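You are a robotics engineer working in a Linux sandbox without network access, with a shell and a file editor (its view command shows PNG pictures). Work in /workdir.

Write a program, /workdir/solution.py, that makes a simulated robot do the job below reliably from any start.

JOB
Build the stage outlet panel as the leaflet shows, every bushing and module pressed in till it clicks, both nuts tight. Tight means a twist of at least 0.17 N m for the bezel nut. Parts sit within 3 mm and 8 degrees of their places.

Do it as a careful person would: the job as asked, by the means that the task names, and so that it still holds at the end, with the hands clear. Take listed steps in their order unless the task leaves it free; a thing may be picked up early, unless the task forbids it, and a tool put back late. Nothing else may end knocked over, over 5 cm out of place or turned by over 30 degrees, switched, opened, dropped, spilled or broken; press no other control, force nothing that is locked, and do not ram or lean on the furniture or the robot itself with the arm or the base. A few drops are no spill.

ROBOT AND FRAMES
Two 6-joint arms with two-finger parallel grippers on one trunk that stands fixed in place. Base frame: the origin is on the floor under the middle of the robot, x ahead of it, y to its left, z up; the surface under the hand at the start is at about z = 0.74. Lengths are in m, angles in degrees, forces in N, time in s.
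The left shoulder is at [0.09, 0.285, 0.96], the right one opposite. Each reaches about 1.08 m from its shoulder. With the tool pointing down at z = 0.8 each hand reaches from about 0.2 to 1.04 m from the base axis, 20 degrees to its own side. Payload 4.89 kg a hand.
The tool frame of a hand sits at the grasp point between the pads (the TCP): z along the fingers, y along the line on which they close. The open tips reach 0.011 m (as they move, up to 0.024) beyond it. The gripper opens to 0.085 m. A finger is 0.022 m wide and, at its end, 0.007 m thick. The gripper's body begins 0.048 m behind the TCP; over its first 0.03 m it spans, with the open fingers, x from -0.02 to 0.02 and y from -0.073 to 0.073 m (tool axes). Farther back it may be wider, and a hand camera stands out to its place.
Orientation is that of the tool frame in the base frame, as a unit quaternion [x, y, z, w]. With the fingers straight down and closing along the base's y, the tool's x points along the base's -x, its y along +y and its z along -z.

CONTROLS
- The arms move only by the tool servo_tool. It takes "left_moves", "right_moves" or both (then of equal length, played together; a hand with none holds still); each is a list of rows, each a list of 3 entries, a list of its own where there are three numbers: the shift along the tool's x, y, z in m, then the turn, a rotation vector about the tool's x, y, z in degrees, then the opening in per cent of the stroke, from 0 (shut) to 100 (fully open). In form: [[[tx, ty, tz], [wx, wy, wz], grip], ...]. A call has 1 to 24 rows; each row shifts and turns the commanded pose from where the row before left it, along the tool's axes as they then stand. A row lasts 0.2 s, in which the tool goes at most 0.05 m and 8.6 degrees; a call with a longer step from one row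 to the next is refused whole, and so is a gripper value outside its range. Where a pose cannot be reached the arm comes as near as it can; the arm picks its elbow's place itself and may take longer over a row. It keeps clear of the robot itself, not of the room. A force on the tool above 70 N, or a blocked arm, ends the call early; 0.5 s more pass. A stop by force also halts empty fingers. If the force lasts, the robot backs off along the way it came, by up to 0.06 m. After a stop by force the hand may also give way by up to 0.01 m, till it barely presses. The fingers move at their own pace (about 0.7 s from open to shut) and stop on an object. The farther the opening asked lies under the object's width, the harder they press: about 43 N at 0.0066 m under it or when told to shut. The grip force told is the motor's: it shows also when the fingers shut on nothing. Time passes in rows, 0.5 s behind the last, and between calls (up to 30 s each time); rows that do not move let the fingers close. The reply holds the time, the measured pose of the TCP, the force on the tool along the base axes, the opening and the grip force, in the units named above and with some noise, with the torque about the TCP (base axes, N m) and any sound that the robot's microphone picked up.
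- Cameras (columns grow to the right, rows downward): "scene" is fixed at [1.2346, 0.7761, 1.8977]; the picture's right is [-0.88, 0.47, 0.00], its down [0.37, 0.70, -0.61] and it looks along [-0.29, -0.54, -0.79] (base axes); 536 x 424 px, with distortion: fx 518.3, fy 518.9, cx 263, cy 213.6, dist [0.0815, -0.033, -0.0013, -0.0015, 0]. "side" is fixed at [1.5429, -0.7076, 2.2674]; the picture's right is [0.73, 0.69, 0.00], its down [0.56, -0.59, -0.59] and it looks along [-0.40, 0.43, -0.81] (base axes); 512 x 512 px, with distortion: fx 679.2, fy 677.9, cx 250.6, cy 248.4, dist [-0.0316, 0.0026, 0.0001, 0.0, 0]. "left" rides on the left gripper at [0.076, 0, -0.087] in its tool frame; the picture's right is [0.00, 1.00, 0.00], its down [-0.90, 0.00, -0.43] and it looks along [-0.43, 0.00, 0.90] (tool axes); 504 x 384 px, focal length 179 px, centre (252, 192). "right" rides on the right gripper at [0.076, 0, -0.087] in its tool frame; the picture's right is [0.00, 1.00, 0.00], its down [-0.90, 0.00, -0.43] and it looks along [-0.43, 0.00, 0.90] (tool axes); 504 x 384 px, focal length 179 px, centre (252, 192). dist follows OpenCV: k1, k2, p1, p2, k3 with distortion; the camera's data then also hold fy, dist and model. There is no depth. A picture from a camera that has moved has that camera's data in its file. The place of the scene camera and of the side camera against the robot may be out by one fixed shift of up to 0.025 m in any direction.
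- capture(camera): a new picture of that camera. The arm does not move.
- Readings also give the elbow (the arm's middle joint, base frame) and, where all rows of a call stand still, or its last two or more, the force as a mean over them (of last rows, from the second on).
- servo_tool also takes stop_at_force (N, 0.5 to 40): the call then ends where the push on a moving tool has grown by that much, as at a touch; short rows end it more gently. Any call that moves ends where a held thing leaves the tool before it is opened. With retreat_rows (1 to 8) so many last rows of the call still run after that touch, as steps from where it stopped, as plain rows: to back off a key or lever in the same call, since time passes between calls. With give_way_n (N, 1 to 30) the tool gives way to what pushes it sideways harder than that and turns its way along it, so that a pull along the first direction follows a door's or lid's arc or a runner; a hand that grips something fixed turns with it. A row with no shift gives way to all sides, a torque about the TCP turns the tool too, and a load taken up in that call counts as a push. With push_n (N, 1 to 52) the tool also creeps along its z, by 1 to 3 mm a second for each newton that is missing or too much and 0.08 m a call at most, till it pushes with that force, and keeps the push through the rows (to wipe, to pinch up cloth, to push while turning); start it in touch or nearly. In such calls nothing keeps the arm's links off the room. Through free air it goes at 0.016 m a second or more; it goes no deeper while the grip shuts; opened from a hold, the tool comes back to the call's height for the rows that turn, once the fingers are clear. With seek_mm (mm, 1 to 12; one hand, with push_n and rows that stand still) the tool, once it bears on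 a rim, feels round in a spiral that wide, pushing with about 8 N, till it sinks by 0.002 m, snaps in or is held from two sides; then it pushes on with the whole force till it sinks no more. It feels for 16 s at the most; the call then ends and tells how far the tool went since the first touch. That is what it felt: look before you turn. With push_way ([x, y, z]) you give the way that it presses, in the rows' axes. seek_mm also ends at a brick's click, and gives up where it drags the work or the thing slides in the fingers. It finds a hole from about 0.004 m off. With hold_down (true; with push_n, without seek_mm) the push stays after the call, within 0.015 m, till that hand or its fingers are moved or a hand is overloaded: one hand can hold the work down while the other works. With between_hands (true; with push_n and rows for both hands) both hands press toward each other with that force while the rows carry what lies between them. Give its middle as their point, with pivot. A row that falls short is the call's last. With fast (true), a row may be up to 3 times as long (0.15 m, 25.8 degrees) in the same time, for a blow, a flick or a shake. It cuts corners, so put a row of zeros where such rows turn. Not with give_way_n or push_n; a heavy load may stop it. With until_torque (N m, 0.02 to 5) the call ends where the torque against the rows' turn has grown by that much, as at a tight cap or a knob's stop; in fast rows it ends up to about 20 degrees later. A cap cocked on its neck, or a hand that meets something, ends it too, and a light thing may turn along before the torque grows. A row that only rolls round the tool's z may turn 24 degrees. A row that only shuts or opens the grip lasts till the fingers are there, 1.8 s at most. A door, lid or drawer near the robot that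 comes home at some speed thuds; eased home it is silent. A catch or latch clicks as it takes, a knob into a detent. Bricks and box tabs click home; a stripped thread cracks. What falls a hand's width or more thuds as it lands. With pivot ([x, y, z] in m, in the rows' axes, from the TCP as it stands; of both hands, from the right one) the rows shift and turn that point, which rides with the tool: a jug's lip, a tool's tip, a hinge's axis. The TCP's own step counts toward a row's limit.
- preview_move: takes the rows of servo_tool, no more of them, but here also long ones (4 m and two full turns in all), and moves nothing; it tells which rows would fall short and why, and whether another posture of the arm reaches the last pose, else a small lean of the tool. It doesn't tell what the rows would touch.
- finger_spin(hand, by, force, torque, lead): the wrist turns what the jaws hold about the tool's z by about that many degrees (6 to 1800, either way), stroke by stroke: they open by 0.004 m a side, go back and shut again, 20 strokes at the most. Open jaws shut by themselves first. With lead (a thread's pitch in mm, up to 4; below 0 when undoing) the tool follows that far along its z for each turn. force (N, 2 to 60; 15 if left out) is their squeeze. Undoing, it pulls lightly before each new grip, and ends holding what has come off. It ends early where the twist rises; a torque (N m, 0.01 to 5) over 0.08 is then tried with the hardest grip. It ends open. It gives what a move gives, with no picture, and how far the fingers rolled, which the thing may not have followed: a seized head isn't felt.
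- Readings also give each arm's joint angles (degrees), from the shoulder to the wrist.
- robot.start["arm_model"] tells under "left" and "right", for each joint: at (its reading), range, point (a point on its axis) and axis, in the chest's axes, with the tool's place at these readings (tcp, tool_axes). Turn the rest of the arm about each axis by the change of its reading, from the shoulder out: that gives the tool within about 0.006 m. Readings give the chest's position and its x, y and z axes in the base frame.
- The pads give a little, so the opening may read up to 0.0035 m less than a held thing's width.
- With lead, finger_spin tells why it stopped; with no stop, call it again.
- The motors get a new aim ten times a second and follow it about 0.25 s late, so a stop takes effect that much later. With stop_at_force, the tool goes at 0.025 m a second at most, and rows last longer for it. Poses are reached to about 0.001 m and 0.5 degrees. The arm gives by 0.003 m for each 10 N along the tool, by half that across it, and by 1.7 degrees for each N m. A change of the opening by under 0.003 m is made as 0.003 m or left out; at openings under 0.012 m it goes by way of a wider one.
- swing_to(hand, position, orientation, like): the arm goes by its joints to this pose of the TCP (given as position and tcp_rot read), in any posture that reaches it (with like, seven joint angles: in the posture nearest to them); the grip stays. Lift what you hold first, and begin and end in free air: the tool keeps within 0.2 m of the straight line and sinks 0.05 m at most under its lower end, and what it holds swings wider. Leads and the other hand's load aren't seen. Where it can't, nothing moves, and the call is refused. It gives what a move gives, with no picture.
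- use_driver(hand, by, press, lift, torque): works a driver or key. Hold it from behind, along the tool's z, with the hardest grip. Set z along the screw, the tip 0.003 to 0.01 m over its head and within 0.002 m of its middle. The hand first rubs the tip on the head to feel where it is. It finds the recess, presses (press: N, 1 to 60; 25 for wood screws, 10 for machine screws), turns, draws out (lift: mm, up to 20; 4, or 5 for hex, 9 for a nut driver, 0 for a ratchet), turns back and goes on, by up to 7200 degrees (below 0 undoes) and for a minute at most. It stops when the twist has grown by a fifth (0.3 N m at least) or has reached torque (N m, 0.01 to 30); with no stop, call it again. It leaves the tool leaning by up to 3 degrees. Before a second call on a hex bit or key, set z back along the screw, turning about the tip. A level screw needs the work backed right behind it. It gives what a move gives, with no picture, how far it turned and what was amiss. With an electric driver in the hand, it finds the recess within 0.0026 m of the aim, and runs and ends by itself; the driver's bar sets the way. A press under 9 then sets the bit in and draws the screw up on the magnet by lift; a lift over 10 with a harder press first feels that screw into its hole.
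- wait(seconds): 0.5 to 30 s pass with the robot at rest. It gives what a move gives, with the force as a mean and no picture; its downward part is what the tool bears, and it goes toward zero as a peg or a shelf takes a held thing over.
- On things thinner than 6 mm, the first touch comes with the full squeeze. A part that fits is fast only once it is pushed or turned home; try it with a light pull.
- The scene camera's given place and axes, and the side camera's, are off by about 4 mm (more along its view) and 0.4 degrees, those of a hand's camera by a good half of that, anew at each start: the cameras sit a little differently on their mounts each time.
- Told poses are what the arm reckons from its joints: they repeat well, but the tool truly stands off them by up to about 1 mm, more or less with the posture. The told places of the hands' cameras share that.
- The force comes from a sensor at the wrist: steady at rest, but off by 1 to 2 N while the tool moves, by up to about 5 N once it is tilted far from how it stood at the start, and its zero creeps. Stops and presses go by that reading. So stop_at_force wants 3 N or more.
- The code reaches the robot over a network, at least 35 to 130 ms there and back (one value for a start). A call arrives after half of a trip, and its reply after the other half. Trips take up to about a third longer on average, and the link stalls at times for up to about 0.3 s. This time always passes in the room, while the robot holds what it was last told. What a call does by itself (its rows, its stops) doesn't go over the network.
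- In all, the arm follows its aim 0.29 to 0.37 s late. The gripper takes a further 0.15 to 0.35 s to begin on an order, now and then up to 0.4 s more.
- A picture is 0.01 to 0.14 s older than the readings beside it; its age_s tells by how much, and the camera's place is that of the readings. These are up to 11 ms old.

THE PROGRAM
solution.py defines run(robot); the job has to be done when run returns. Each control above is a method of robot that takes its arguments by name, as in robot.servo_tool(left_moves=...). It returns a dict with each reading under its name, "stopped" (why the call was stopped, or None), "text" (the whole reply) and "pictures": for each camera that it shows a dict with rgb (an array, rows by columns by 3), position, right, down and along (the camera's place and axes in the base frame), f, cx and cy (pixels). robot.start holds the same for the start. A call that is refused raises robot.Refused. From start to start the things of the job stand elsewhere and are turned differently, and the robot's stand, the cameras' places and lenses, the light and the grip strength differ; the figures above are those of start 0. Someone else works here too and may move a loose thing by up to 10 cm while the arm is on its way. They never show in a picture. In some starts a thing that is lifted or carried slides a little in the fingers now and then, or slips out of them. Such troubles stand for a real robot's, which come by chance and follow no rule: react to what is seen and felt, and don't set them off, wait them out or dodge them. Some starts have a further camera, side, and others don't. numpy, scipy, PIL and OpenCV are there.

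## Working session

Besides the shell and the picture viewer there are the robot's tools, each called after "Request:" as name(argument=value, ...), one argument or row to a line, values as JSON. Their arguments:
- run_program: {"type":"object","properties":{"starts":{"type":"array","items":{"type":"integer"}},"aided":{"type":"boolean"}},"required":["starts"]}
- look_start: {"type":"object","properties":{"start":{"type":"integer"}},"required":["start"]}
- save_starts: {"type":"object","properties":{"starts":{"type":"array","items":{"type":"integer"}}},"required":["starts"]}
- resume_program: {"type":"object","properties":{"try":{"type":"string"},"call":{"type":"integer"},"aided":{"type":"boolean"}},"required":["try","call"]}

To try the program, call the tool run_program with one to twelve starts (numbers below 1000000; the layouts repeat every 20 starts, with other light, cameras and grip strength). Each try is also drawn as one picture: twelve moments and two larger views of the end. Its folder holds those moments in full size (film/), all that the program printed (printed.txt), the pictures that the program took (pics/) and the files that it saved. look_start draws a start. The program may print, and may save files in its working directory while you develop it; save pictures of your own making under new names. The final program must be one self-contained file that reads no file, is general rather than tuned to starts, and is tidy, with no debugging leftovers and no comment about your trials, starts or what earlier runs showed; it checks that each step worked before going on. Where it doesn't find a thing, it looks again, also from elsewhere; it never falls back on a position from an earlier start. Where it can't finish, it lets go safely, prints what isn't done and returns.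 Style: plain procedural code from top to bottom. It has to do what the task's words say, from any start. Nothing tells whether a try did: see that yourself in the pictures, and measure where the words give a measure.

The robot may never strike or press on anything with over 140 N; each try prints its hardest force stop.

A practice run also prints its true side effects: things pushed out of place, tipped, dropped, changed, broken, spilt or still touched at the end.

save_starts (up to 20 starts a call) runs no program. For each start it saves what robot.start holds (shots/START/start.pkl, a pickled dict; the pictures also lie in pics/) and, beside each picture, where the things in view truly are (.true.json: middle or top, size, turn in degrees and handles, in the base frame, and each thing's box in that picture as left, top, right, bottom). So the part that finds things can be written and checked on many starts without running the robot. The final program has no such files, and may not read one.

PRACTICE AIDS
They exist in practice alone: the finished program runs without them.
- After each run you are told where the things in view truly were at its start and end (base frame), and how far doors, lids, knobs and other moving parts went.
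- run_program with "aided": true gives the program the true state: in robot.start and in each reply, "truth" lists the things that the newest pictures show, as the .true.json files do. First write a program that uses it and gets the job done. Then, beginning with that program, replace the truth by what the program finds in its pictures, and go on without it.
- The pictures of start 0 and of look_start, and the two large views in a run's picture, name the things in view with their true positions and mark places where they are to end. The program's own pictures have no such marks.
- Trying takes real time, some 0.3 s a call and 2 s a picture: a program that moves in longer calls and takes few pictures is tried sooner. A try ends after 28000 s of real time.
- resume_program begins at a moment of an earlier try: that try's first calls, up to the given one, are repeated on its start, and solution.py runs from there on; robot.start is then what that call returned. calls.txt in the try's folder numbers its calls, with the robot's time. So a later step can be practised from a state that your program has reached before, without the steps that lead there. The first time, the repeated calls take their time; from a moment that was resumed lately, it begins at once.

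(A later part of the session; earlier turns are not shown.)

```bash
cd /workdir && ls && wc -l src/*.py && cat src/00_head.py src/10_models.py src/20_geometry.py
```

```text
cal0.pkl
cal8.pkl
dev
pics
runs
shots
solution.py
src
src_v1
start0
tools
v
   13 src/00_head.py
   94 src/10_models.py
  130 src/20_geometry.py
  126 src/30_fit.py
  141 src/40_arms.py
  191 src/50_finding.py
  241 src/60_planning.py
  147 src/70_looking.py
  180 src/80_handling.py
  124 src/90_job.py
 1387 total
"""Builds the stage outlet panel: bushings, barrier strips, faceplates, modules, bezel and nuts.

Lengths are in millimetres and angles in degrees. Poses are 4 x 4 matrices in the base frame.
"""
from itertools import product

import cv2
import numpy as np
from numpy.linalg import inv, norm
from scipy.ndimage import grey_closing, grey_dilation
from scipy.spatial.transform import Rotation


# ------------------------------------------------------------------ shapes
# A model is a list of upright prisms, with z = 0 at the thing's foot. A "solid" has edges to look for and a
# "plain" one has none; a "hole" goes through the solids; a "mark" is only an outline.

def block(a, b, z0, z1, x=0.0, y=0.0, role="solid"):
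    return "block", a, b, z0, z1, x, y, role


def disc(a, z0, z1, x=0.0, y=0.0, role="solid"):
    return "round", a, a, z0, z1, x, y, role


def faceplate(holes):
    lips = [block(3, 54, 0, 6, x, 0, "plain") for x in (-64, 64)]
    return [block(140, 60, 6, 10), block(7.5, 40, 10, 23)] + lips + holes


BOTH = (-1, 1)
FLOOR, RIM, STUD_TOP = 16.0, 56.0, 78.5
MODELS = {
    "box": [block(140, 250, 13, FLOOR, role="plain"), block(140, 250, FLOOR, FLOOR, role="mark"),
            block(140, 190, RIM, RIM, role="mark"), block(132.2, 182.2, RIM, RIM, role="mark")]
    + [disc(21.5, 13, FLOOR, 0, y, "hole") for y in (-62, 0, 62)]
    + [block(4, 190, FLOOR, RIM, 68 * s, 0, "plain") for s in BOTH]
    + [block(140, 4, FLOOR, RIM, 0, 93 * s, "plain") for s in BOTH]
    + [block(6, 3, FLOOR, 48, 63 * s, 31 * t + 3.65 * u) for s in BOTH for t in BOTH for u in BOTH]
    + [disc(13, FLOOR, 59, 0, 110 * s, "plain") for s in BOTH] + [disc(5.7, 59, STUD_TOP, 0, 110 * s) for s in BOTH]
    + [block(30, 288, 0, 13, 50 * s, 0, "plain") for s in BOTH],
    "bushing": [disc(30, 8, 18), disc(20, 0, 8), disc(14.3, 0, 18, role="hole")],
    "strip": [block(129.5, 3, 0, 39.5)],
    "power plate": faceplate([block(32, 32, 6, 10, 36 * s, 0, "hole") for s in BOTH]),
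    "audio plate": faceplate([disc(20.1, 6, 10, 36 * s, 14.5 * t, "hole") for s in BOTH for t in BOTH]),
    "data plate": faceplate([block(22, 18, 6, 10, 36 * s, 0, "hole") for s in BOTH]),
    "power module": [block(37.6, 37.6, 22, 32.5), block(30.8, 30.8, 0, 22), block(9.1, 2.5, 32.5, 32.5, -4.2, -5.75, "mark"),
                     block(7.2, 2.5, 32.5, 32.5, -4.2, 5.75, "mark"), disc(5.6, 32.5, 32.5, 7, 0, "mark")],
    "audio module": [disc(24.5, 22, 32.5), disc(18.3, 0, 22), disc(18.7, 33, 33, role="mark")],
    "data module": [block(26.7, 22.7, 22, 32.5), block(20.6, 16.8, 0, 22), block(9, 12.3, 32.5, 32.5, -1.3, 0, "mark")],
    "bezel": [block(156.5, 250, 0, 10), block(120.4, 178.3, 0, 10, role="hole")]
    + [disc(7.4, 0, 10, 0, 110 * s, "hole") for s in BOTH],
    "nut": [disc(22.2, 6, 15), disc(12, 0, 6, role="plain"), disc(5.7, 0, 15, role="hole")],
    "leaflet": [block(305, 420, -8, 0, -152.5)],
    "rack": [block(90, 92, 0, 5)] + [block(90, 14, 5, 19, 0, 20 * s) for s in BOTH],
}
COUNTS = {"bezel": 1, "strip": 2, "power plate": 1, "audio plate": 1, "data plate": 1, "power module": 2,
          "data module": 2, "nut": 2, "bushing": 3, "audio module": 4}

# How things look from above: the shape, the colour, two heights within it and the yaws to try.
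HALF_TURN = np.arange(-90, 90, 4)
LOOKS = {
    "leaflet": ([block(200, 420, 0, 6)], "any", (2, 4), np.arange(-30, 31, 2)),
    "box": (MODELS["box"], "pale", (15,), np.arange(-45, 46, 3)),
    "bezel": (MODELS["bezel"], "grey", (2, 10), np.arange(-90, 90, 2)),
    "strip": (MODELS["strip"], "red", (25, 42), np.arange(-90, 90, 3)),
    "power plate": (MODELS["power plate"], "pale", (7, 10), HALF_TURN),
    "data plate": (MODELS["data plate"], "grey", (7, 10), HALF_TURN),
    "audio plate": (MODELS["audio plate"], "dark", (7, 10), HALF_TURN),
    "power module": (MODELS["power module"], "orange", (24, 32), np.arange(-45, 45, 6)),
    "data module": (MODELS["data module"], "blue", (24, 32), np.arange(-90, 90, 10)),
    "bushing": ([disc(30, 8, 18)], "dark", (9, 18), [0]),
    "audio module": (MODELS["audio module"], "grey", (24, 32), [0]),
    "nut": ([disc(22, 5, 14)], "brass", (6, 14), [0]),
}
# The marks that tell which way a module faces, and whether they are lighter or darker than the face.
MARKS = {
    "power module": (-1, MODELS["power module"][2:]),
    "data module": (-1, [block(6, 12.3, 0, 40, 0.5), block(3, 5, 0, 40, 4.5)]),
    "audio module": (1, [disc(2.7, 0, 40, x, y) for x, y in ((-1.5, -3.8), (-1.5, 3.8), (3.8, 0))]),
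}
# Where the fingers may take an upright thing: x, y, the pads' lowest z, the tool's yaw and the width there.
PLATE_HOLDS = ([(0, 0, 11.5, yaw, 7.5 if yaw % 180 else 40) for yaw in range(0, 360, 90)]
               + [(x, 0, 2, yaw, 60) for x in (-55, 55) for yaw in (0, 180)])
HOLDS = {
    "bushing": [(0, 0, 9.3, 0, 30)],
    "strip": [(0, 0, 22, yaw, 3) for yaw in (0, 180)],
    "power plate": PLATE_HOLDS, "audio plate": PLATE_HOLDS, "data plate": PLATE_HOLDS,
    "power module": [(0, 0, 23.3, yaw, 38) for yaw in range(0, 360, 90)],
    "audio module": [(0, 0, 23.3, yaw, 25) for yaw in range(0, 360, 15)],
    "data module": [(0, 0, 23.3, yaw, 27 if yaw % 180 else 23) for yaw in range(0, 360, 90)],
    "bezel": [(x, 0, 1.5, yaw, 18) for x in (-69, 69) for yaw in (90, 270)],
    "nut": [(0, 0, 4.5, 0, 22)],
}
# The turns that leave a thing as it was.
ALIKE = {"bushing": range(0, 360, 15), "nut": range(0, 360, 15), "strip": (0, 180)}
# The tilts at which a small thing can come to rest after a fall; the first is on its side.
TUMBLES = {"bushing": (90, 58, 180), "nut": (90, 47, 180), "power module": (81, 180), "audio module": (82, 180),
           "data module": (82, 180)}
# How far a thing goes into its place from the first touch.
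DEPTHS = {"bushing": 8, "strip": 32, "power plate": 6, "audio plate": 6, "data plate": 6, "power module": 22,
          "audio module": 22, "data module": 22, "bezel": 19, "nut": 3.5}
CLICKING = ("bushing", "power module", "audio module", "data module")
# A nut's way down its stud, the thread's pitch and the torque in N m to tighten it with.
THREAD, PITCH, TORQUE = 6.0, 1.0, 0.26


# ------------------------------------------------------------------ geometry

def frame(xyz, yaw=0.0):
    """Pose matrix of an upright thing."""
    c, s = np.cos(np.radians(yaw)), np.sin(np.radians(yaw))
    return np.array([[c, -s, 0, xyz[0]], [s, c, 0, xyz[1]], [0, 0, 1, xyz[2]], [0, 0, 0, 1.0]])


def twist(step):
    """Pose matrix of a shift and a rotation vector."""
    pose = np.eye(4)
    pose[:3, :3] = cv2.Rodrigues(np.radians(np.array(step[3:6], float)))[0]
    pose[:3, 3] = step[:3]
    return pose


def turned(yaw):
    return frame((0, 0, 0), yaw)


def raised(pose, by):
    return frame((0, 0, by)) @ pose


def apply(pose, points):
    return np.asarray(points, float) @ pose[:3, :3].T + pose[:3, 3]


def yaw_of(pose):
    return np.degrees(np.arctan2(pose[1, 0], pose[0, 0]))


def tilt_of(pose):
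    return np.degrees(np.arccos(np.clip(pose[2, 2], -1, 1)))


def wrap(angle, period=360.0):
    return (angle + period / 2) % period - period / 2


def outline(prism, step):
    """Points round a prism's cross-section, and the tangents there."""
    shape, a, b, _, _, x, y, _ = prism
    if shape == "round":
        t = np.linspace(0, 2 * np.pi, max(8, int(np.pi * a / step)), endpoint=False)
        return np.c_[x + a / 2 * np.cos(t), y + a / 2 * np.sin(t)], np.c_[-np.sin(t), np.cos(t)]
    points, tangents = [], []
    for p, q in zip(corners(prism), np.roll(corners(prism), -1, axis=0)):
        n = max(1, int(norm(q - p) / step))
        points.append(p + (q - p) * (np.arange(n)[:, None] + 0.5) / n)
        tangents.append(np.tile((q - p) / norm(q - p), (n, 1)))
    return np.vstack(points), np.vstack(tangents)


def corners(prism):
    if prism[0] == "round":
        return outline(prism, prism[1] / 7)[0]
    return np.array([[1, -1], [1, 1], [-1, 1], [-1, -1]]) * prism[1:3] / 2 + prism[5:7]


def skin(model, step):
    """Points over a model's surface, for checking what it would touch."""
    points = []
    for prism in model:
        if prism[7] in ("solid", "plain"):
            ring = outline(prism, step if max(prism[1:3]) < 30 else 2 * step)[0]
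            if prism[0] == "block":
                ring = np.vstack([ring, corners(prism)])
            for z in np.linspace(prism[3], prism[4], 2 + min(5, int((prism[4] - prism[3]) / 6))):
                points.append(np.c_[ring, np.full(len(ring), z)])
    return np.vstack(points)


def middle_of(model, pose):
    return apply(pose, [0, 0, max(prism[4] for prism in model) / 2])


def crossing(prism, starts, ways, grow):
    """Where rays enter and leave a prism, as fractions of their length."""
    shape, a, b, z0, z1, x, y, _ = prism
    p = starts - [x, y, (z0 + z1) / 2]
    half = np.array([a, b, z1 - z0]) / 2 + grow
    ways = np.where(abs(ways) < 1e-9, 1e-9, ways)
    near, far = (-half * np.sign(ways) - p) / ways, (half * np.sign(ways) - p) / ways
    if shape == "round":
        square = (ways[:, :2] ** 2).sum(1)
        middle = -(p[:, :2] * ways[:, :2]).sum(1) / square
        reach = middle ** 2 - ((p[:, :2] ** 2).sum(1) - half[0] ** 2) / square
        reach = np.sign(reach) * np.sqrt(abs(reach))
        near[:, 0], far[:, 0] = middle - reach, middle + reach
    return np.maximum(near.max(1), 0), np.minimum(far.min(1), 1)


def hidden(model, pose, points, eye, grow=-0.05):
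    """Which points a thing hides from the eye."""
    back = inv(pose)
    starts = apply(back, points)
    ways = apply(back, eye) - starts
    holes = [crossing(p, starts, ways, [-grow, -grow, abs(grow) + 0.1]) for p in model if p[7] == "hole"]
    covered = np.zeros(len(points), bool)
    for prism in model:
        if prism[7] in ("solid", "plain"):
            enter, leave = crossing(prism, starts, ways, grow)
            hit = enter < leave
            for opens, closes in holes:
                hit &= ~((opens <= enter) & (closes >= leave))
            covered |= hit
    return covered


def prism_distance(prism, points):
    shape, a, b, z0, z1, x, y, _ = prism
    p = points - [x, y, (z0 + z1) / 2]
    if shape == "round":
        out = np.c_[np.hypot(p[:, 0], p[:, 1]) - a / 2, abs(p[:, 2]) - (z1 - z0) / 2]
    else:
        out = abs(p) - np.array([a, b, z1 - z0]) / 2
    return norm(np.maximum(out, 0), axis=1) + np.minimum(out.max(1), 0)


def distance(model, pose, points):
    """Signed distance of points from a thing."""
    local = apply(inv(pose), points)
    gap = np.min([prism_distance(p, local) for p in model if p[7] in ("solid", "plain")], axis=0)
    for p in model:
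        if p[7] == "hole":
            gap = np.maximum(gap, -prism_distance(p[:3] + (p[3] - 10, p[4] + 10) + p[5:], local))
    return gap
```

```bash
cd /workdir && cat src/30_fit.py src/40_arms.py
```

```text
# ------------------------------------------------------------------ fitting models to pictures

def project(view, points):
    p = apply(inv(view["pose"]), points)
    return p[..., :2] / np.maximum(p[..., 2:], 1.0) * view["f"] + view["centre"]


def on_plane(view, pixels, z):
    ways = np.c_[(np.atleast_2d(pixels) - view["centre"]) / view["f"], np.ones(len(np.atleast_2d(pixels)))]
    ways = ways @ view["pose"][:3, :3].T
    eye = view["pose"][:3, 3]
    return eye + ways * (z - eye[2]) / np.minimum(ways[:, 2:], -0.05)


def sample(image, pixels):
    pixels = np.asarray(pixels, np.float32)
    flat = pixels.reshape(len(pixels), -1, 2)
    found = cv2.remap(image, flat[..., 0], flat[..., 1], cv2.INTER_CUBIC, borderMode=cv2.BORDER_REPLICATE)
    return found.reshape(pixels.shape[:-1] + image.shape[2:])


def in_sight(view, points, others=()):
    """Which points lie in the picture, clear of the gripper and of other things."""
    pixels = project(view, points)
    seen = ((pixels > 5) & (pixels < np.array(view["rgb"].shape[1::-1]) - 6)).all(1)
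    for model, pose in list(view["covers"]) + list(others):
        seen &= ~hidden(model, pose, points, view["pose"][:3, 3], 1.0)
    return seen


def visible_edges(view, model, pose, others=(), step=2.0):
    """Points on the model's edges that the camera can see, and their tangents, in the model's frame."""
    eye = apply(inv(pose), view["pose"][:3, 3])
    points, tangents = [], []
    for prism in model:
        shape, a, b, z0, z1, x, y, role = prism
        if role == "plain":
            continue
        ring, along = outline(prism, step if max(a, b) < 50 else 2 * step)
        for z in {z0, z1}:
            points.append(np.c_[ring, np.full(len(ring), z)])
            tangents.append(np.c_[along, np.zeros(len(ring))])
        if role == "solid":
            if shape == "round":
                bearing = np.arctan2(eye[1] - y, eye[0] - x)
                t = bearing + np.array([-1, 1]) * np.arccos(a / max(a, 2 * np.hypot(eye[0] - x, eye[1] - y)))
                posts = np.c_[np.cos(t), np.sin(t)] * a / 2
            else:
                posts = np.array([[a, b], [a, -b], [-a, b], [-a, -b]]) / 2
            for z in np.arange(z0 + step, z1 - step / 2, step):
                points.append(np.c_[posts + [x, y], np.full(len(posts), z)])
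                tangents.append(np.tile([0, 0, 1.0], (len(posts), 1)))
    points, tangents = np.vstack(points), np.vstack(tangents)
    seen = ~hidden(model, np.eye(4), points, eye) & in_sight(view, apply(pose, points), others)
    return points[seen], tangents[seen]


def edge_normals(view, pose, points, tangents):
    pixels = project(view, apply(pose, points))
    along = project(view, apply(pose, points + 0.1 * tangents)) - pixels
    along /= norm(along, axis=1, keepdims=True) + 1e-9
    return pixels, along[:, ::-1] * [1, -1]


def match_edges(view, pose, points, tangents, reach):
    """The picture's edges next to the model's: their pixels, normals and weights."""
    pixels, normals = edge_normals(view, pose, points, tangents)
    steps = np.arange(-reach - 1, reach + 1.01, 0.5)
    slope = sample(view["slope"][0], pixels[:, None] + steps[:, None] * normals[:, None]) * normals[:, None, :1]
    slope += sample(view["slope"][1], pixels[:, None] + steps[:, None] * normals[:, None]) * normals[:, None, 1:]
    slope = norm(slope, axis=2)
    peaks = (slope[:, 1:-1] >= slope[:, :-2]) & (slope[:, 1:-1] > slope[:, 2:])
    best = np.argmax(peaks * slope[:, 1:-1] * np.exp(-(steps[1:-1] / reach) ** 2 * 1.5), axis=1)
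    rows = np.arange(len(points))
    before, peak, after = slope[rows, best], slope[rows, best + 1], slope[rows, best + 2]
    offset = steps[best + 1] + 0.25 * np.clip((after - before) / np.maximum(2 * peak - before - after, 1e-6), -1, 1)
    found = pixels + offset[:, None] * normals
    weights = peaks[rows, best] * peak ** 2 / (peak ** 2 + 10.0 ** 2)
    # Edges that run close together blur into one, so they count for less.
    apart = pixels[None] - pixels[:, None]
    across = abs((apart * normals[:, None]).sum(2))
    crowded = (norm(apart, axis=2) < 3.2) & (across > 0.7) & (across < 2.6) & (abs(normals @ normals.T) > 0.92)
    return found, normals, weights * np.where(crowded.any(1), 0.25, 1.0)


def solve(misses, weights, spreads, start, scale):
    """Robust least squares on misses(x), with x held near zero by its spreads."""
    x, spreads = np.array(start, float), np.array(spreads, float)
    free = np.flatnonzero(spreads)
    base = misses(x)
    slopes = np.stack([(misses(x + 0.01 * np.eye(len(x))[i]) - base) / 0.01 for i in free], axis=1)
    step = np.zeros(len(free))
    for _ in range(5):
        w = weights / (1 + ((base + slopes @ step) / scale) ** 2)
        normal = slopes.T @ (slopes * w[:, None]) + np.diag(spreads[free] ** -2)
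        step = -np.linalg.solve(normal, slopes.T @ (w * base) + x[free] / spreads[free] ** 2)
    x[free] += step
    return x


def fit(views, model, pose, spreads, others=(), axes=None):
    """Refines a pose on the edges in the views. Gives the pose and the share of edges that agree.

    The spreads tell how far it may shift along and turn about the axes, which are level if none are given.
    """
    if axes is None:
        axes = frame(middle_of(model, pose), yaw_of(pose))
    x, local = np.zeros(6), inv(axes) @ pose
    for reach in (4, 3, 2, 1.5, 1.5):
        now, matches = axes @ twist(x) @ local, []
        for view in views:
            points, tangents = visible_edges(view, model, now, others)
            if len(points) > 8:
                matches.append((view, points) + match_edges(view, now, points, tangents, reach))
        if not matches:
            return pose, 0.0

        def misses(step):
            return np.concatenate([((project(v, apply(axes @ twist(step) @ local, p)) - found) * normals).sum(1)
                                   for v, p, found, normals, _ in matches])

        weights = np.concatenate([m[4] for m in matches])
        x = solve(misses, weights, spreads, x, reach / 3)
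    return axes @ twist(x) @ local, float(np.mean((abs(misses(x)) < 0.9) & (weights > 0.08)))


# ------------------------------------------------------------------ arms

SIDE = {"left": 1, "right": -1}
OTHER = {"left": "right", "right": "left"}
DOWN = np.diag([-1.0, 1, -1, 1])
state = {}


def fingertip(opening):
    """How far the fingers reach beyond the tool's origin."""
    return np.sqrt(57.5 ** 2 - (opening / 2 - 5.7) ** 2) - 33


def gripper(opening):
    tip = fingertip(opening)
    return ([disc(75, -200, -65)] + [block(22, 7.5, tip - 38, tip, 0, s * (opening / 2 + 3.75)) for s in BOTH]
            + [block(15, 3, tip - 38, tip - 6.5, 0, s * (opening / 2 + 9)) for s in BOTH]
            + [block(39, 31, -65, tip - 38, 0, s * (opening / 2 + 16)) for s in BOTH])


def hand_skin(opening):
    """Points over the gripper, its camera and the sloping backs of its fingers."""
    backs = [(x, s * (opening / 2 + 7.3 + up / 2), fingertip(opening) - up)
             for x in (-7.5, 0, 7.5) for s in BOTH for up in np.geomspace(7, 80, 20)]
    return np.vstack([skin(gripper(opening) + [block(36, 42, -110, -76, 78)], 4.0), backs])


def tool_pose(x, y, z, yaw=0.0, lean_x=0.0, lean_y=0.0):
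    """The tool pointing down, turned by yaw, with its fingers leaning toward +x and +y."""
    return twist([x, y, z, lean_y, -lean_x, 0]) @ turned(yaw) @ DOWN


def arm_posture(hand, pose):
    """The bearing of the arm's plane, how far the arm is stretched, and its links as (end, end, radius)."""
    side = SIDE[hand]
    shoulder = np.array([60, 420 * side, 960.0])
    wrist = pose[:3, 3] - 242 * pose[:3, 2]
    way = wrist - shoulder
    bearing = np.arctan2(way[1], way[0]) + side * np.arcsin(134 / max(134, norm(way[:2])))
    ahead = np.array([np.cos(bearing), np.sin(bearing), 0])
    across = np.array([-ahead[1], ahead[0], 0])
    link = np.cross(pose[:3, 2], across)
    inward = -side * across
    cuff = wrist - 134 * inward - 100 * link / norm(link)
    out, up = (cuff - shoulder) @ ahead, cuff[2] - shoulder[2]
    stretch = np.hypot(out, up)
    rise = np.arctan2(up, out) + np.arccos(min(1, (425 ** 2 + stretch ** 2 - 392 ** 2) / (2 * 425 * stretch)))
    elbow = shoulder + 425 * (ahead * np.cos(rise) + [0, 0, np.sin(rise)])
    links = [(shoulder + 138 * inward, elbow + 138 * inward, 55), (elbow + 138 * inward, elbow, 60), (elbow, cuff, 42),
             (cuff, cuff + 134 * inward, 45), (cuff + 134 * inward, wrist, 45)]
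    return np.degrees(bearing), stretch, links


def tool_coordinates(hand, pose):
    """The arguments of tool_pose, with the yaw counted the way that the wrist can turn."""
    axis = pose[:3, 2]
    lean = axis[:2] / (norm(axis[:2]) + 1e-9) * np.degrees(np.arctan2(norm(axis[:2]), -axis[2]))
    yaw = yaw_of(twist([0, 0, 0, -lean[1], lean[0], 0]) @ pose @ DOWN)
    bearing = arm_posture(hand, pose)[0]
    return np.array([*pose[:3, 3], bearing + wrap(yaw - bearing), *lean])


def between(hand, start, end, step, turn):
    """Poses along the straight way from start to end."""
    a, b = tool_coordinates(hand, start), tool_coordinates(hand, end)
    count = int(max(norm((b - a)[:3]) / step, (abs(b[3] - a[3]) + norm((b - a)[4:])) / turn)) + 1
    return [tool_pose(*q) for q in np.linspace(a, b, count + 1)]


def note(reply):
    state["readings"].update(reply)
    if state["pressed"] and any(sound in str(reply.get("heard")) for sound in ("snap", "click")):
        state["pressed"]["clicked"] = state["pressed"]["kind"] in CLICKING
    return reply


def tool(hand):
    """The measured pose of the tool."""
    pose = frame(np.array(state["readings"][hand + "_position"]) * 1000)
    pose[:3, :3] = Rotation.from_quat(state["readings"][hand + "_tcp_rot"]).as_matrix()
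    return pose


def opening_of(hand):
    return state["readings"][hand + "_opening"] * 1000


def force_on(hand):
    return np.array(state["readings"][hand + "_ft_force"])


def move(hand, *poses, opening=None, step=40.0, turn=8.0, still=0, **options):
    """Takes the tool through the poses. Tells whether something stopped it."""
    if opening is not None:
        state["grip"][hand] = float(np.clip(opening / 0.85, 0, 100))
    way = [state["aim"][hand]]
    for pose in poses:
        way += between(hand, way[-1], pose, step, turn)[1:]
    way += [way[-1]] * (still if poses else max(still, 1))
    steps = [inv(a) @ b for a, b in zip(way, way[1:])]
    rows = [[(s[:3, 3] / 1000).tolist(), Rotation.from_matrix(s[:3, :3]).as_rotvec(degrees=True).tolist(),
             state["grip"][hand]] for s in steps]
    for first in range(0, len(rows), 24):
        reply = note(state["robot"].servo_tool(**{hand + "_moves": rows[first:first + 24]}, **options))
        if reply["stopped"] or "out of reach" in reply["text"]:
            state["aim"][hand] = tool(hand)
            if state["held"] and "left the tool" in reply["text"]:
                lose(hand)
            return True
    state["aim"][hand] = way[-1]
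    return False


def lose(hand):
    """Notes where the held thing has slipped out, and breaks off what the hand was doing."""
    thing, state["held"] = state["held"], None
    thing["pose"], thing["astray"] = tool(hand) @ thing["in hand"], True
    raise RuntimeError("the %s slipped out of the fingers" % thing["kind"])


def settle(hand):
    """In free air: draws the reckoned aim toward where the tool has come to rest."""
    aim, now = tool_coordinates(hand, state["aim"][hand]), tool_coordinates(hand, tool(hand))
    state["aim"][hand] = tool_pose(*(aim + (1.0 if norm(now - aim) > 3 else 0.4) * (now - aim)))


def look(hand):
    """Takes a picture with a hand's camera."""
    picture = note(state["robot"].capture(camera=hand))["pictures"][hand]
    told = frame(np.array(picture["position"]) * 1000)
    told[:3, :3] = np.c_[picture["right"], picture["down"], picture["along"]]
    return make_view(hand, picture["rgb"], told, picture["f"], (picture["cx"], picture["cy"]), tool(hand), opening_of(hand))


def make_view(hand, rgb, told, f, centre, at, opening):
    smooth = cv2.GaussianBlur(rgb.astype(np.float32), (0, 0), 0.6)
    return {"hand": hand, "rgb": rgb, "told": told, "pose": told @ state["mount"][hand], "f": f, "tool": at,
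            "centre": np.array(centre) - 0.5, "covers": [(gripper(opening), at)], "opening": opening,
            "slope": [cv2.Scharr(smooth, -1, 1, 0) / 32, cv2.Scharr(smooth, -1, 0, 1) / 32]}
```

```bash
cd /workdir && cat src/50_finding.py src/60_planning.py
```

```text
# ------------------------------------------------------------------ finding things

CELL = 2.0


def ramp(value, nil, full):
    return np.clip((value - nil) / (full - nil), 0, 1)


def colours(view):
    """How much each pixel looks like each colour, judged against the green table top."""
    if "colours" in view:
        return view["colours"]
    rows, columns = view["rgb"].shape[:2]
    pixels = np.mgrid[1.5:rows:4, 1.5:columns:4][::-1].transpose(1, 2, 0)
    rays = np.dstack([(pixels - view["centre"]) / view["f"], np.ones(pixels.shape[:2])]).reshape(-1, 3)
    covered = np.any([hidden(model, pose, apply(view["pose"], 400 * rays), view["pose"][:3, 3], 3.0)
                      for model, pose in view["covers"]], axis=0)
    free = cv2.resize(np.float32(~covered).reshape(pixels.shape[:2]), (columns, rows))
    logs = np.log(cv2.GaussianBlur(view["rgb"].astype(np.float32), (0, 0), 0.7) + 12)
    green, warm, light = logs @ np.float32([-0.5, 1, -0.5]), logs @ np.float32([1, 0, -1]), logs.mean(2)
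    if view["hand"] not in state["table colour"]:
        table = (free > 0.9) & (green > np.percentile(green[free > 0.9], 60))
        state["table colour"][view["hand"]] = np.median(green[table]), np.median(warm[table])
    green, warm = green - state["table colour"][view["hand"]][0], warm - state["table colour"][view["hand"]][1]
    table = free * ramp(green, -0.06, -0.03) * ramp(abs(warm), 0.15, 0.08) * ramp(light, 4.0, 4.4) + 1e-4
    light = light - cv2.blur(cv2.blur(light * table, (81, 81)), (81, 81)) / cv2.blur(cv2.blur(table, (81, 81)), (81, 81))
    thing = np.maximum(ramp(green, -0.035, -0.085), ramp(light, -0.7, -1.0))
    grey = thing * ramp(abs(warm - 0.03), 0.4, 0.2)
    hue = green / np.maximum(warm, 0.1)
    view["colours"] = {
        "free": free, "any": thing, "grey": grey, "pale": grey * ramp(light, -0.5, -0.2), "dark": grey * ramp(light, -0.05, -0.4),
        "blue": ramp(warm, -0.15, -0.4), "orange": ramp(warm, 0.5, 0.8) * ramp(abs(hue + 0.15), 0.18, 0.1),
        "red": ramp(warm, 0.2, 0.5) * ramp(hue, -0.25, -0.35), "brass": ramp(warm, 0.2, 0.45) * ramp(hue, -0.05, 0.03)}
    return view["colours"]


def plan_view(views, colour, xs, ys, z):
    """How much the views agree on the colour at each place of a level. Where none shows it, anything may be."""
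    points = np.dstack([*np.meshgrid(xs, ys, indexing="ij"), np.full((len(xs), len(ys)), z)])
    total, weights = 1e-15 * (colour == "any"), 1e-15
    for view in views:
        pixels, way = np.float32(project(view, points)), view["pose"][:3, 3] - points
        weight = cv2.remap(colours(view)["free"], pixels, None, cv2.INTER_LINEAR) * (way[..., 2] / (way ** 2).sum(2)) ** 3
        total = total + weight * cv2.remap(colours(view)[colour], pixels, None, cv2.INTER_LINEAR)
        weights = weights + weight
    return np.float32(total / weights)


def stencil(model, z, size):
    """Weights that count for a colour just within a level cut through the model, and against it just outside."""
    steps = np.arange(-size, size + 1) * CELL
    points = np.dstack([*np.meshgrid(steps, steps, indexing="ij"), np.full((len(steps),) * 2, z)])
    gap, whole = [distance(m, np.eye(4), points.reshape(-1, 3)).reshape(points.shape[:2]) for m in (
        [p[:3] + (z - 50, z + 50) + p[5:] for p in model if p[3] < z < p[4] and p[7] in roles]
        for roles in (("solid", "plain", "hole"), ("solid", "plain")))]
    inside, outside = ramp(gap, 0.5, -1.5), ramp(gap, 0.5, 3) * ramp(gap, 10, 6)
    holes, outside = outside * (whole < 0), outside * (whole >= 0)
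    outside += holes * min(8, outside.sum() / (holes.sum() + 1e-9))
    border = inside * ramp(gap, -10, -6)
    return np.float32((inside / inside.sum() + border / border.sum()) / 2 - outside / outside.sum())


def candidates(views, kind, middle, reach, count):
    """The likeliest places of a kind of thing within reach of the middle, as (score, pose)."""
    model, colour, levels, yaws = LOOKS[kind]
    size = int((max(np.hypot(p[1], p[2]) for p in model) / 2 + 10) / CELL)
    xs, ys = [m + CELL * np.arange(-int(r / CELL) - size, int(r / CELL) + size + 1) for m, r in zip(middle, reach)]
    plan = np.min([plan_view(views, colour, xs, ys, middle[2] + z) for z in levels], axis=0)
    weights = stencil(model, np.mean(levels), size)
    scores = np.array([cv2.filter2D(plan, -1, cv2.warpAffine(weights, cv2.getRotationMatrix2D(
        (size, size), float(yaw), 1), weights.shape))[size:-size, size:-size] for yaw in yaws])
    best, xs, ys, found = scores.max(0), xs[size:-size], ys[size:-size], []
    for _ in range(count):
        i, j = np.unravel_index(np.argmax(best), best.shape)
        found.append((best[i, j], frame((xs[i], ys[j], middle[2]), yaws[scores[:, i, j].argmax()])))
        best[np.hypot(xs[:, None] - xs[i], ys - ys[j]) < 22] = -1
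    return found


def silhouette(view, model, pose):
    """The pixels that a thing takes up."""
    mask = np.zeros(view["rgb"].shape[:2], np.uint8)
    for prism in model:
        ring = corners(prism)
        ends = np.float32(project(view, apply(pose, [np.c_[ring, np.full(len(ring), z)] for z in prism[3:5]])))
        if prism[7] == "hole":
            ends = cv2.intersectConvexConvex(ends[0], ends[1])[1]
        if prism[7] != "mark" and ends is not None:
            hull = cv2.convexHull(np.int32(16 * np.clip(ends.reshape(-1, 2), -20000, 20000)))
            cv2.fillConvexPoly(mask, hull, int(prism[7] != "hole"), shift=4)
    return mask


def singled_out(view, thing):
    """The view, without the known things that could be taken for this one."""
    colour, free = LOOKS[thing["kind"]][1], colours(view)["free"].copy()
    for other in state["things"]:
        shade = LOOKS[other["kind"]][1] if other["kind"] in LOOKS else "any"
        if other is not thing and (shade in (colour, "any") or {shade, colour} in ({"grey", "dark"}, {"grey", "pale"})):
            if colour in ("brass", "red") or other["kind"] != "rack":
                free[cv2.dilate(silhouette(view, MODELS[other["kind"]], other["pose"]), np.ones((3, 3))) > 0] = 0
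    return {**view, "told apart": free, "colours": {"free": colours(view)["free"], colour: free * colours(view)[colour]}}


def likeness(views, kind, pose):
    """How much more of its colour singled-out views show within a thing's outline than just outside it."""
    sums = np.zeros(4)
    for view in views:
        mask = silhouette(view, MODELS[kind], pose)
        x, y, width, height = cv2.boundingRect(mask)
        part = np.s_[max(0, y - 4):y + height + 4, max(0, x - 4):x + width + 4]
        inside, colour, clear = mask[part] > 0, view["colours"][LOOKS[kind][1]][part], view["told apart"][part]
        outside = cv2.dilate(mask[part], np.ones((9, 9))) > mask[part]
        sums += colour[inside].sum(), (0.1 + 0.9 * clear[inside]).sum(), colour[outside].sum(), clear[outside].sum()
    return sums[0] / (sums[1] + 1) - sums[2] / (sums[3] + 1)


def climb(views, kind, pose, freedoms, steps):
    """Shifts and turns a pose for as long as that makes it more like the pictures. Gives (likeness, pose)."""
    best, lever = likeness(views, kind, pose), max(MODELS[kind][0][1:3]) / 2
    for step in steps:
        for change in np.tile(np.diag([1, 1, 1] + [45 / lever] * 3)[:freedoms], (2, 1)):
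            for sign in BOTH:
                for _ in range(6):
                    pivot = frame(middle_of(MODELS[kind], pose))
                    moved = pivot @ twist(sign * step * change) @ inv(pivot) @ pose
                    score = likeness(views, kind, moved)
                    if score <= best:
                        break
                    best, pose = score, moved
    return best, pose


def recognise(views, thing, seed):
    """Finds how a thing lies near a rough pose, whichever way it has fallen. Gives (score up to 2, pose)."""
    kind, model = thing["kind"], MODELS[thing["kind"]]
    guesses, found = [], []
    for tilt in (0,) + TUMBLES.get(kind, (45, 90) if kind == "strip" else (15, 30)):
        for roll in (0,) if model[0][0] == "round" or not tilt else (0, 90):
            for yaw in range(0, 360, 20 if kind in TUMBLES else 90) if tilt % 180 or model[0][0] == "block" else (0,):
                turn = turned(yaw_of(seed) + yaw) @ twist([0, 0, 0, 0, tilt, 0]) @ turned(roll)
                guesses.append(climb(views, kind, frame(middle_of(model, seed) - middle_of(model, turn)) @ turn, 3, [3]))
    for _, pose in sorted(guesses, key=lambda guess: -guess[0])[:8]:
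        for start in (pose, climb(views, kind, pose, 6, [3, 1.5])[1]):
            for spread in (3, 1):
                start, share = fit(views, model, start, [spread] * 3 + [2 * spread] * 3, around(thing))
            resting = -4 < room(apply(start, skin(model, 4.0)), thing) < 4
            found.append((share + likeness(views, kind, start) if resting else 0.0, start))
    return max(found, key=lambda option: option[0])


def read_face(view, kind, pose):
    """Turns a module's pose to agree with the marks on its face."""
    sign, marks = MARKS[kind]
    steps = np.arange(-12, 12.1, 0.25)
    grid = np.dstack([*np.meshgrid(steps, steps, indexing="ij"), np.full((len(steps),) * 2, 32.5)])
    channel = view["rgb"][..., 2 if kind == "data module" else 0].astype(np.float32)
    face, grid = sample(channel, project(view, apply(pose, grid))), grid[6:-6, 6:-6]
    radius = 7 if kind == "audio module" else 10.5
    within = np.float32(ramp(norm(grid[..., :2], axis=2), radius + 0.5, radius - 0.5))
    turns, scores = np.arange(-180, 180, {"audio module": 1, "power module": 90, "data module": 180}[kind]), []
    for turn in turns:
        points = apply(turned(-turn), grid.reshape(-1, 3))
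        drawn = np.max([ramp(prism_distance(mark, points), 0.7, -0.7) for mark in marks], axis=0).reshape(within.shape)
        drawn = (drawn - np.average(drawn, weights=within)) * within
        scores.append(cv2.matchTemplate(face, np.float32(sign * drawn / norm(drawn)), cv2.TM_CCORR).max())
    return pose @ turned(turns[np.argmax(scores)])


def calibrate(hand, views, box):
    """Finds how the camera sits on the hand from views of the box all round. Gives the box's pose."""
    model, x = MODELS["box"], np.zeros(12)
    for reach in (7, 6, 5, 4, 3, 2, 2, 1.5, 1.5):
        matches = []
        for view in views:
            points, tangents = visible_edges(view, model, box @ twist(x[6:]))
            if len(points) > 8:
                matches.append((view, points) + match_edges(view, box @ twist(x[6:]), points, tangents, reach))

        def misses(step):
            return np.concatenate([((project({**v, "pose": v["told"] @ twist(step[:6])}, apply(box @ twist(step[6:]), p))
                                     - found) * normals).sum(1) for v, p, found, normals, _ in matches])

        x = solve(misses, 0.1 * np.concatenate([m[4] for m in matches]), [3] * 3 + [0.3] * 3 + [9, 9, 9, 0, 0, 5], x, reach / 3)
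        state["mount"][hand] = twist(x[:6])
        for view in views:
            view["pose"] = view["told"] @ state["mount"][hand]
    return box @ twist(x[6:])


# ------------------------------------------------------------------ planning

def things(kind):
    return [thing for thing in state["things"] if thing["kind"] == kind]


def loose():
    """The parts that are neither built in nor in the hand."""
    return [t for t in state["things"] if t["kind"] in COUNTS and not t.get("placed") and t is not state["held"]]


def around(thing):
    """The models and poses of the things near one."""
    return [(MODELS[t["kind"]], t["pose"]) for t in state["things"]
            if t is not thing and norm(t["pose"][:3, 3] - thing["pose"][:3, 3]) < 200]


def room(points, skip=None):
    """How far the points keep from the table and from everything known on it, up to 30."""
    gap = min(30, points[:, 2].min() - state["table"])
    for thing in state["things"]:
        if thing is not skip:
            model = MODELS[thing["kind"]]
            local = apply(inv(thing["pose"]), points)
            bounds = np.max([[abs(p[5]) + p[1] / 2, abs(p[6]) + p[2] / 2, p[4]] for p in model], axis=0) + max(gap, 0)
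            near = (abs(local[:, :2]) < bounds[:2]).all(1) & (local[:, 2] < bounds[2])
            if near.any():
                gap = min(gap, distance(model, thing["pose"], points[near]).min())
    return gap


def strain(hand, pose):
    """How awkward a pose is for the arm; infinite where it is out of reach or too near the leaflet."""
    bearing, stretch, links = arm_posture(hand, pose)
    turn = abs(tool_coordinates(hand, pose)[3] - bearing)
    if stretch > 808 or turn > 165 or min(b[2] - radius for _, b, radius in links) < state["table"] + 70:
        return np.inf
    gap = 99
    for leaflet in things("leaflet"):
        points = np.linspace([link[0] for link in links], [link[1] for link in links], 20)
        gaps = distance(MODELS["leaflet"], leaflet["pose"], points.reshape(-1, 3)).reshape(20, -1)
        gap = (gaps - [link[2] for link in links]).min()
    return np.inf if gap < 42 else 2 * ramp(stretch, 760, 808) + 3 * ramp(gap, 90, 42) + ramp(turn, 60, 165)


def has_tumbled(kind, pose):
    return kind in TUMBLES and tilt_of(pose) > 15


def holds(kind, pose):
    """The ways to hold a thing that lies in a pose, as (the tool's pose in the thing's frame, width)."""
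    found, head = [], MODELS[kind][0]
    for x, y, z, yaw, width in HOLDS[kind]:
        if has_tumbled(kind, pose):
            options = [((head[3] + head[4]) / 2, pitch, shift, 3 if abs(pitch) < 120 else 0)
                       for pitch in range(-180, 180, 9) for shift in (0, -6, 6)]
        else:
            # A pitched pad reaches lowest at one corner, so that corner is brought nearer to the middle.
            shifts = {pitch: np.clip(pitch / 4, -5, 5) for pitch in (0, 8, -8, 15, -15, 22, -22, 30, -30, 38, -38, 46, -46)}
            options = [(z + (11 - abs(shift)) * np.sin(np.radians(abs(pitch))), pitch, shift, 0)
                       for pitch, shift in shifts.items()]
        for level, pitch, shift, depth in options:
            pad = frame((-shift, 0, depth - fingertip(width)))
            found.append((frame((x, y, level), yaw) @ tool_pose(0, 0, 0, 0, pitch) @ pad, width))
    return found


def hold_cost(hand, thing, pose, hold):
    """The cost of a hold on a thing that lies in a pose, and the best of the poses that are alike."""
    grasp, width = hold
    key = hand, id(thing), pose.tobytes(), grasp.tobytes()
    if key not in state["costs"]:
        best = np.inf, pose
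        for turn in ALIKE.get(thing["kind"], [0]):
            at = pose @ turned(turn) @ grasp
            if at[2, 2] > -0.45 or abs(at[2, 1]) > 0.6:
                continue
            cost = (180 - tilt_of(at)) / 15 + 10 * abs(at[2, 1]) + 2 * (width > 50) + strain(hand, at) / 2
            if cost < best[0]:
                cost += strain(hand, raised(at, max(30, state["table"] + STUD_TOP + 15 - pose[2, 3]))) / 2
            if cost < best[0]:
                points = apply(raised(at, 3), hand_skin(width + 5))
                gap = room(points, thing)
                cost += np.inf if gap < 1 or points[:, 2].min() < state["table"] + 3 else 4 * ramp(gap, 4, 1)
            if cost < best[0]:
                best = cost, pose @ turned(turn)
        state["costs"][key] = best
    return state["costs"][key]


def plan_carry(thing, start, end, upright=False, bound=np.inf):
    """The best hand and hold to take a thing from one pose to another, if any costs less than the bound."""
    best = {"cost": np.inf}
    for hold in holds(thing["kind"], start):
        for hand in SIDE:
            lean = sum(180 - tilt_of(pose @ hold[0]) for pose in (start, end) if tilt_of(pose) < 5)
            if lean / 15 < bound and not (upright and lean > 5):
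                early, here = hold_cost(hand, thing, start, hold)
                if early < bound:
                    late, there = hold_cost(hand, thing, end, hold)
                    if early + late < bound:
                        bound = early + late
                        best = {"cost": bound, "hand": hand, "hold": hold, "start": here, "end": there}
    return best


def resting(thing, spot, turn):
    """The pose of a thing that lies on the table, turned as given, with its middle at a spot."""
    points = apply(turn, skin(MODELS[thing["kind"]], 2.0))
    return frame([*(spot - middle_of(MODELS[thing["kind"]], turn)[:2]), state["table"] - points[:, 2].min()]) @ turn


def free_spots(thing):
    """Places on the table where a thing can be set down, the handiest first."""
    box, half = things("box")[0]["pose"][:2, 3], np.array(MODELS[thing["kind"]][0][1:3]) / 2
    others = np.vstack([apply(t["pose"], skin(MODELS[t["kind"]], 8.0)) for t in state["things"] if t is not thing])
    others = others[others[:, 2] < state["table"] + 60, :2]
    spots = [box + (x, y) for x in range(-180, 60, 30) for y in range(-400, 401, 40)]
    spots = [spot for spot in spots if (abs(others - spot) - np.maximum(half, 20)).max(1).min() > 18
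             and is_vacant(thing["kind"], frame((*spot, state["table"])), thing)]
    return sorted(spots, key=lambda spot: norm(spot - thing["pose"][:2, 3]) + 2 * norm(spot - box))[:40:2]


def is_vacant(kind, pose, skip=None):
    """Whether no other known thing takes up that part of the table."""
    points = apply(pose, skin(MODELS[kind][:1], 5.0) * [0.7, 0.7, 1])
    for other in state["things"]:
        if other is not skip:
            prism = MODELS[other["kind"]][0]
            flat = frame(other["pose"][:3, 3], yaw_of(other["pose"]))
            if prism_distance(prism[:3] + (-99, 199) + prism[5:], apply(inv(flat), points)).min() < 0:
                return False
    return True


def plan_righting(thing):
    """A carry that stands a tumbled thing up, or else lays it where that can be done."""
    start, best = thing["pose"], {"cost": np.inf}
    side = twist([0, 0, 0, 0, -TUMBLES[thing["kind"]][0], 0])
    rolls = [0] if thing["kind"] in ALIKE else range(0, 360, 90)
    for turns in ([turned(roll + yaw) for roll in rolls for yaw in (0, 30, 60)],
                  [turned(yaw) @ side @ turned(roll) for roll in rolls for yaw in (0, 180)],
                  [turned(yaw) @ start for yaw in range(0, 360, 60)]):
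        for spot in free_spots(thing):
            for turn in turns:
                carry = plan_carry(thing, start, resting(thing, spot, turn), bound=best["cost"] - 0.5)
                best = min(best, carry, key=lambda option: option["cost"])
            if best["cost"] < 12:
                break
        if best["cost"] < np.inf:
            break
    return best


def plan(thing, goal):
    """The next carry on a thing's way to its goal, and whether it ends there."""
    if has_tumbled(thing["kind"], thing["pose"]):
        return plan_righting(thing), False
    upright = thing["kind"] == "nut"
    best = direct = plan_carry(thing, thing["pose"], goal, upright)
    cost = direct["cost"]
    for spot in free_spots(thing) if cost > 10 else []:
        stop = resting(thing, spot, turned(yaw_of(goal)))
        first = plan_carry(thing, thing["pose"], stop, bound=cost - 2)
        if first["cost"] < np.inf:
            rest = plan_carry(thing, stop, goal, upright, cost - 2 - first["cost"])["cost"]
            if first["cost"] + 2 + min(rest, 100) < cost:
                best, cost = first, first["cost"] + 2 + min(rest, 100)
    return best, best is direct


def skyline(margin):
    """A map in steps of 4 of how high the things on the table stand, each grown by the margin."""
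    heights = np.full((400, 500), state["table"] + margin)
    for thing in state["things"]:
        for prism in MODELS[thing["kind"]] if thing is not state["held"] else []:
            if prism[7] in ("solid", "plain"):
                cells = cells_of(apply(thing["pose"], skin([prism], 20.0)))
                low, high = np.maximum(np.min(cells, axis=1) - 8, 0), np.minimum(np.max(cells, axis=1) + 9, heights.shape)
                i, j = np.mgrid[low[0]:high[0], low[1]:high[1]].reshape(2, -1)
                tops = apply(inv(thing["pose"]), np.c_[4 * i, 4 * j - 1000, np.full(len(i), 1500)])
                enter, leave = crossing(prism, tops, np.tile(-1500 * thing["pose"][2, :3], (len(i), 1)), margin)
                heights[i, j] = np.maximum(heights[i, j], np.where(enter < leave, 1500 * (1 - enter), 0))
    return heights


def cells_of(points):
    return tuple(np.clip(np.rint((points[:, :2] + [0, 1000]) / 4).astype(int), 0, (399, 499)).T)


def route(hand, stations, points, heights):
    """Poses through the stations that clear the skyline: low with a thing in the hand, else in one arch."""
    step, turn = (12, 5) if state["held"] else (25, 8)
    poses = stations[:1] + [pose for a, b in zip(stations, stations[1:]) for pose in between(hand, a, b, step, turn)[1:]]
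    own = np.array([pose[2, 3] for pose in poses])
    levels = own + [(heights[cells_of(p)] - p[:, 2]).max() for p in (apply(pose, points) for pose in poses)]
    if state["held"]:
        levels = grey_closing(grey_dilation(levels, 3), 7)
    else:
        levels = np.maximum(own, grey_dilation(levels, 3))
        levels = np.minimum(np.maximum.accumulate(levels), np.maximum.accumulate(levels[::-1])[::-1])
    for floor in state["table"] + np.arange(0, 400, 15):
        way = [raised(pose, max(level, floor) - pose[2, 3]) for pose, level in zip(poses, levels)]
        if floor > levels.min() - 15 and all(strain(hand, pose) < np.inf for pose in way[1:-1]):
            return way
    return None


def travel(hand, goal, opening=None):
    """Takes the tool to a pose clear of everything on the table, with the other arm out of the way."""
    if state["active"] not in (hand, None):
        park(state["active"])
    state["active"] = hand
    start, held = state["aim"][hand], state["held"]
    points = np.vstack([hand_skin(opening_of(hand)), hand_skin(opening or opening_of(hand))])
    span, detours = goal[:3, 3] - start[:3, 3], [[]]
    heights = skyline(min(10 if held else 16, 3 + 0.15 * norm(span[:2]) + 20 * norm(goal[:3, :3] - start[:3, :3])))
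    if held:
        points = np.vstack([points, apply(held["in hand"], skin(MODELS[held["kind"]], 4.0))])
        half = (tool_coordinates(hand, start) + tool_coordinates(hand, goal)) / 2
        detours += [[tool_pose(*(half + np.r_[along * span[:2] + aside * span[1::-1] * [1, -1], 0, 0, 0, 0]))]
                    for along in (-0.2, 0.1, 0.4) for aside in (-0.5, -0.3, -0.15, 0.15, 0.3, 0.5) if norm(span[:2]) > 60]
    ways = [way for way in (route(hand, [start, *via, goal], points, heights) for via in detours) if way]
    if ways:
        way = min(ways, key=lambda way: sum(15 + apply(pose, points)[:, 2].min() - state["table"] for pose in way))
    else:
        way = route(hand, [start, tool_pose(790, 220 * SIDE[hand], max(start[2, 3], goal[2, 3])), goal], points, heights)
    if not way:
        raise RuntimeError("the %s arm has no clear way" % hand)
    stopped = move(hand, *way, goal, opening=opening, step=20 if held else 45, still=2)
    settle(hand)
    if stopped or norm(tool(hand)[:3, 3] - goal[:3, 3]) > 6:
        raise RuntimeError("the %s arm did not get where it was sent" % hand)


def park(hand):
    state["active"] = hand
    travel(hand, tool_pose(700, 450 * SIDE[hand], 1060))
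    state["active"] = None
```

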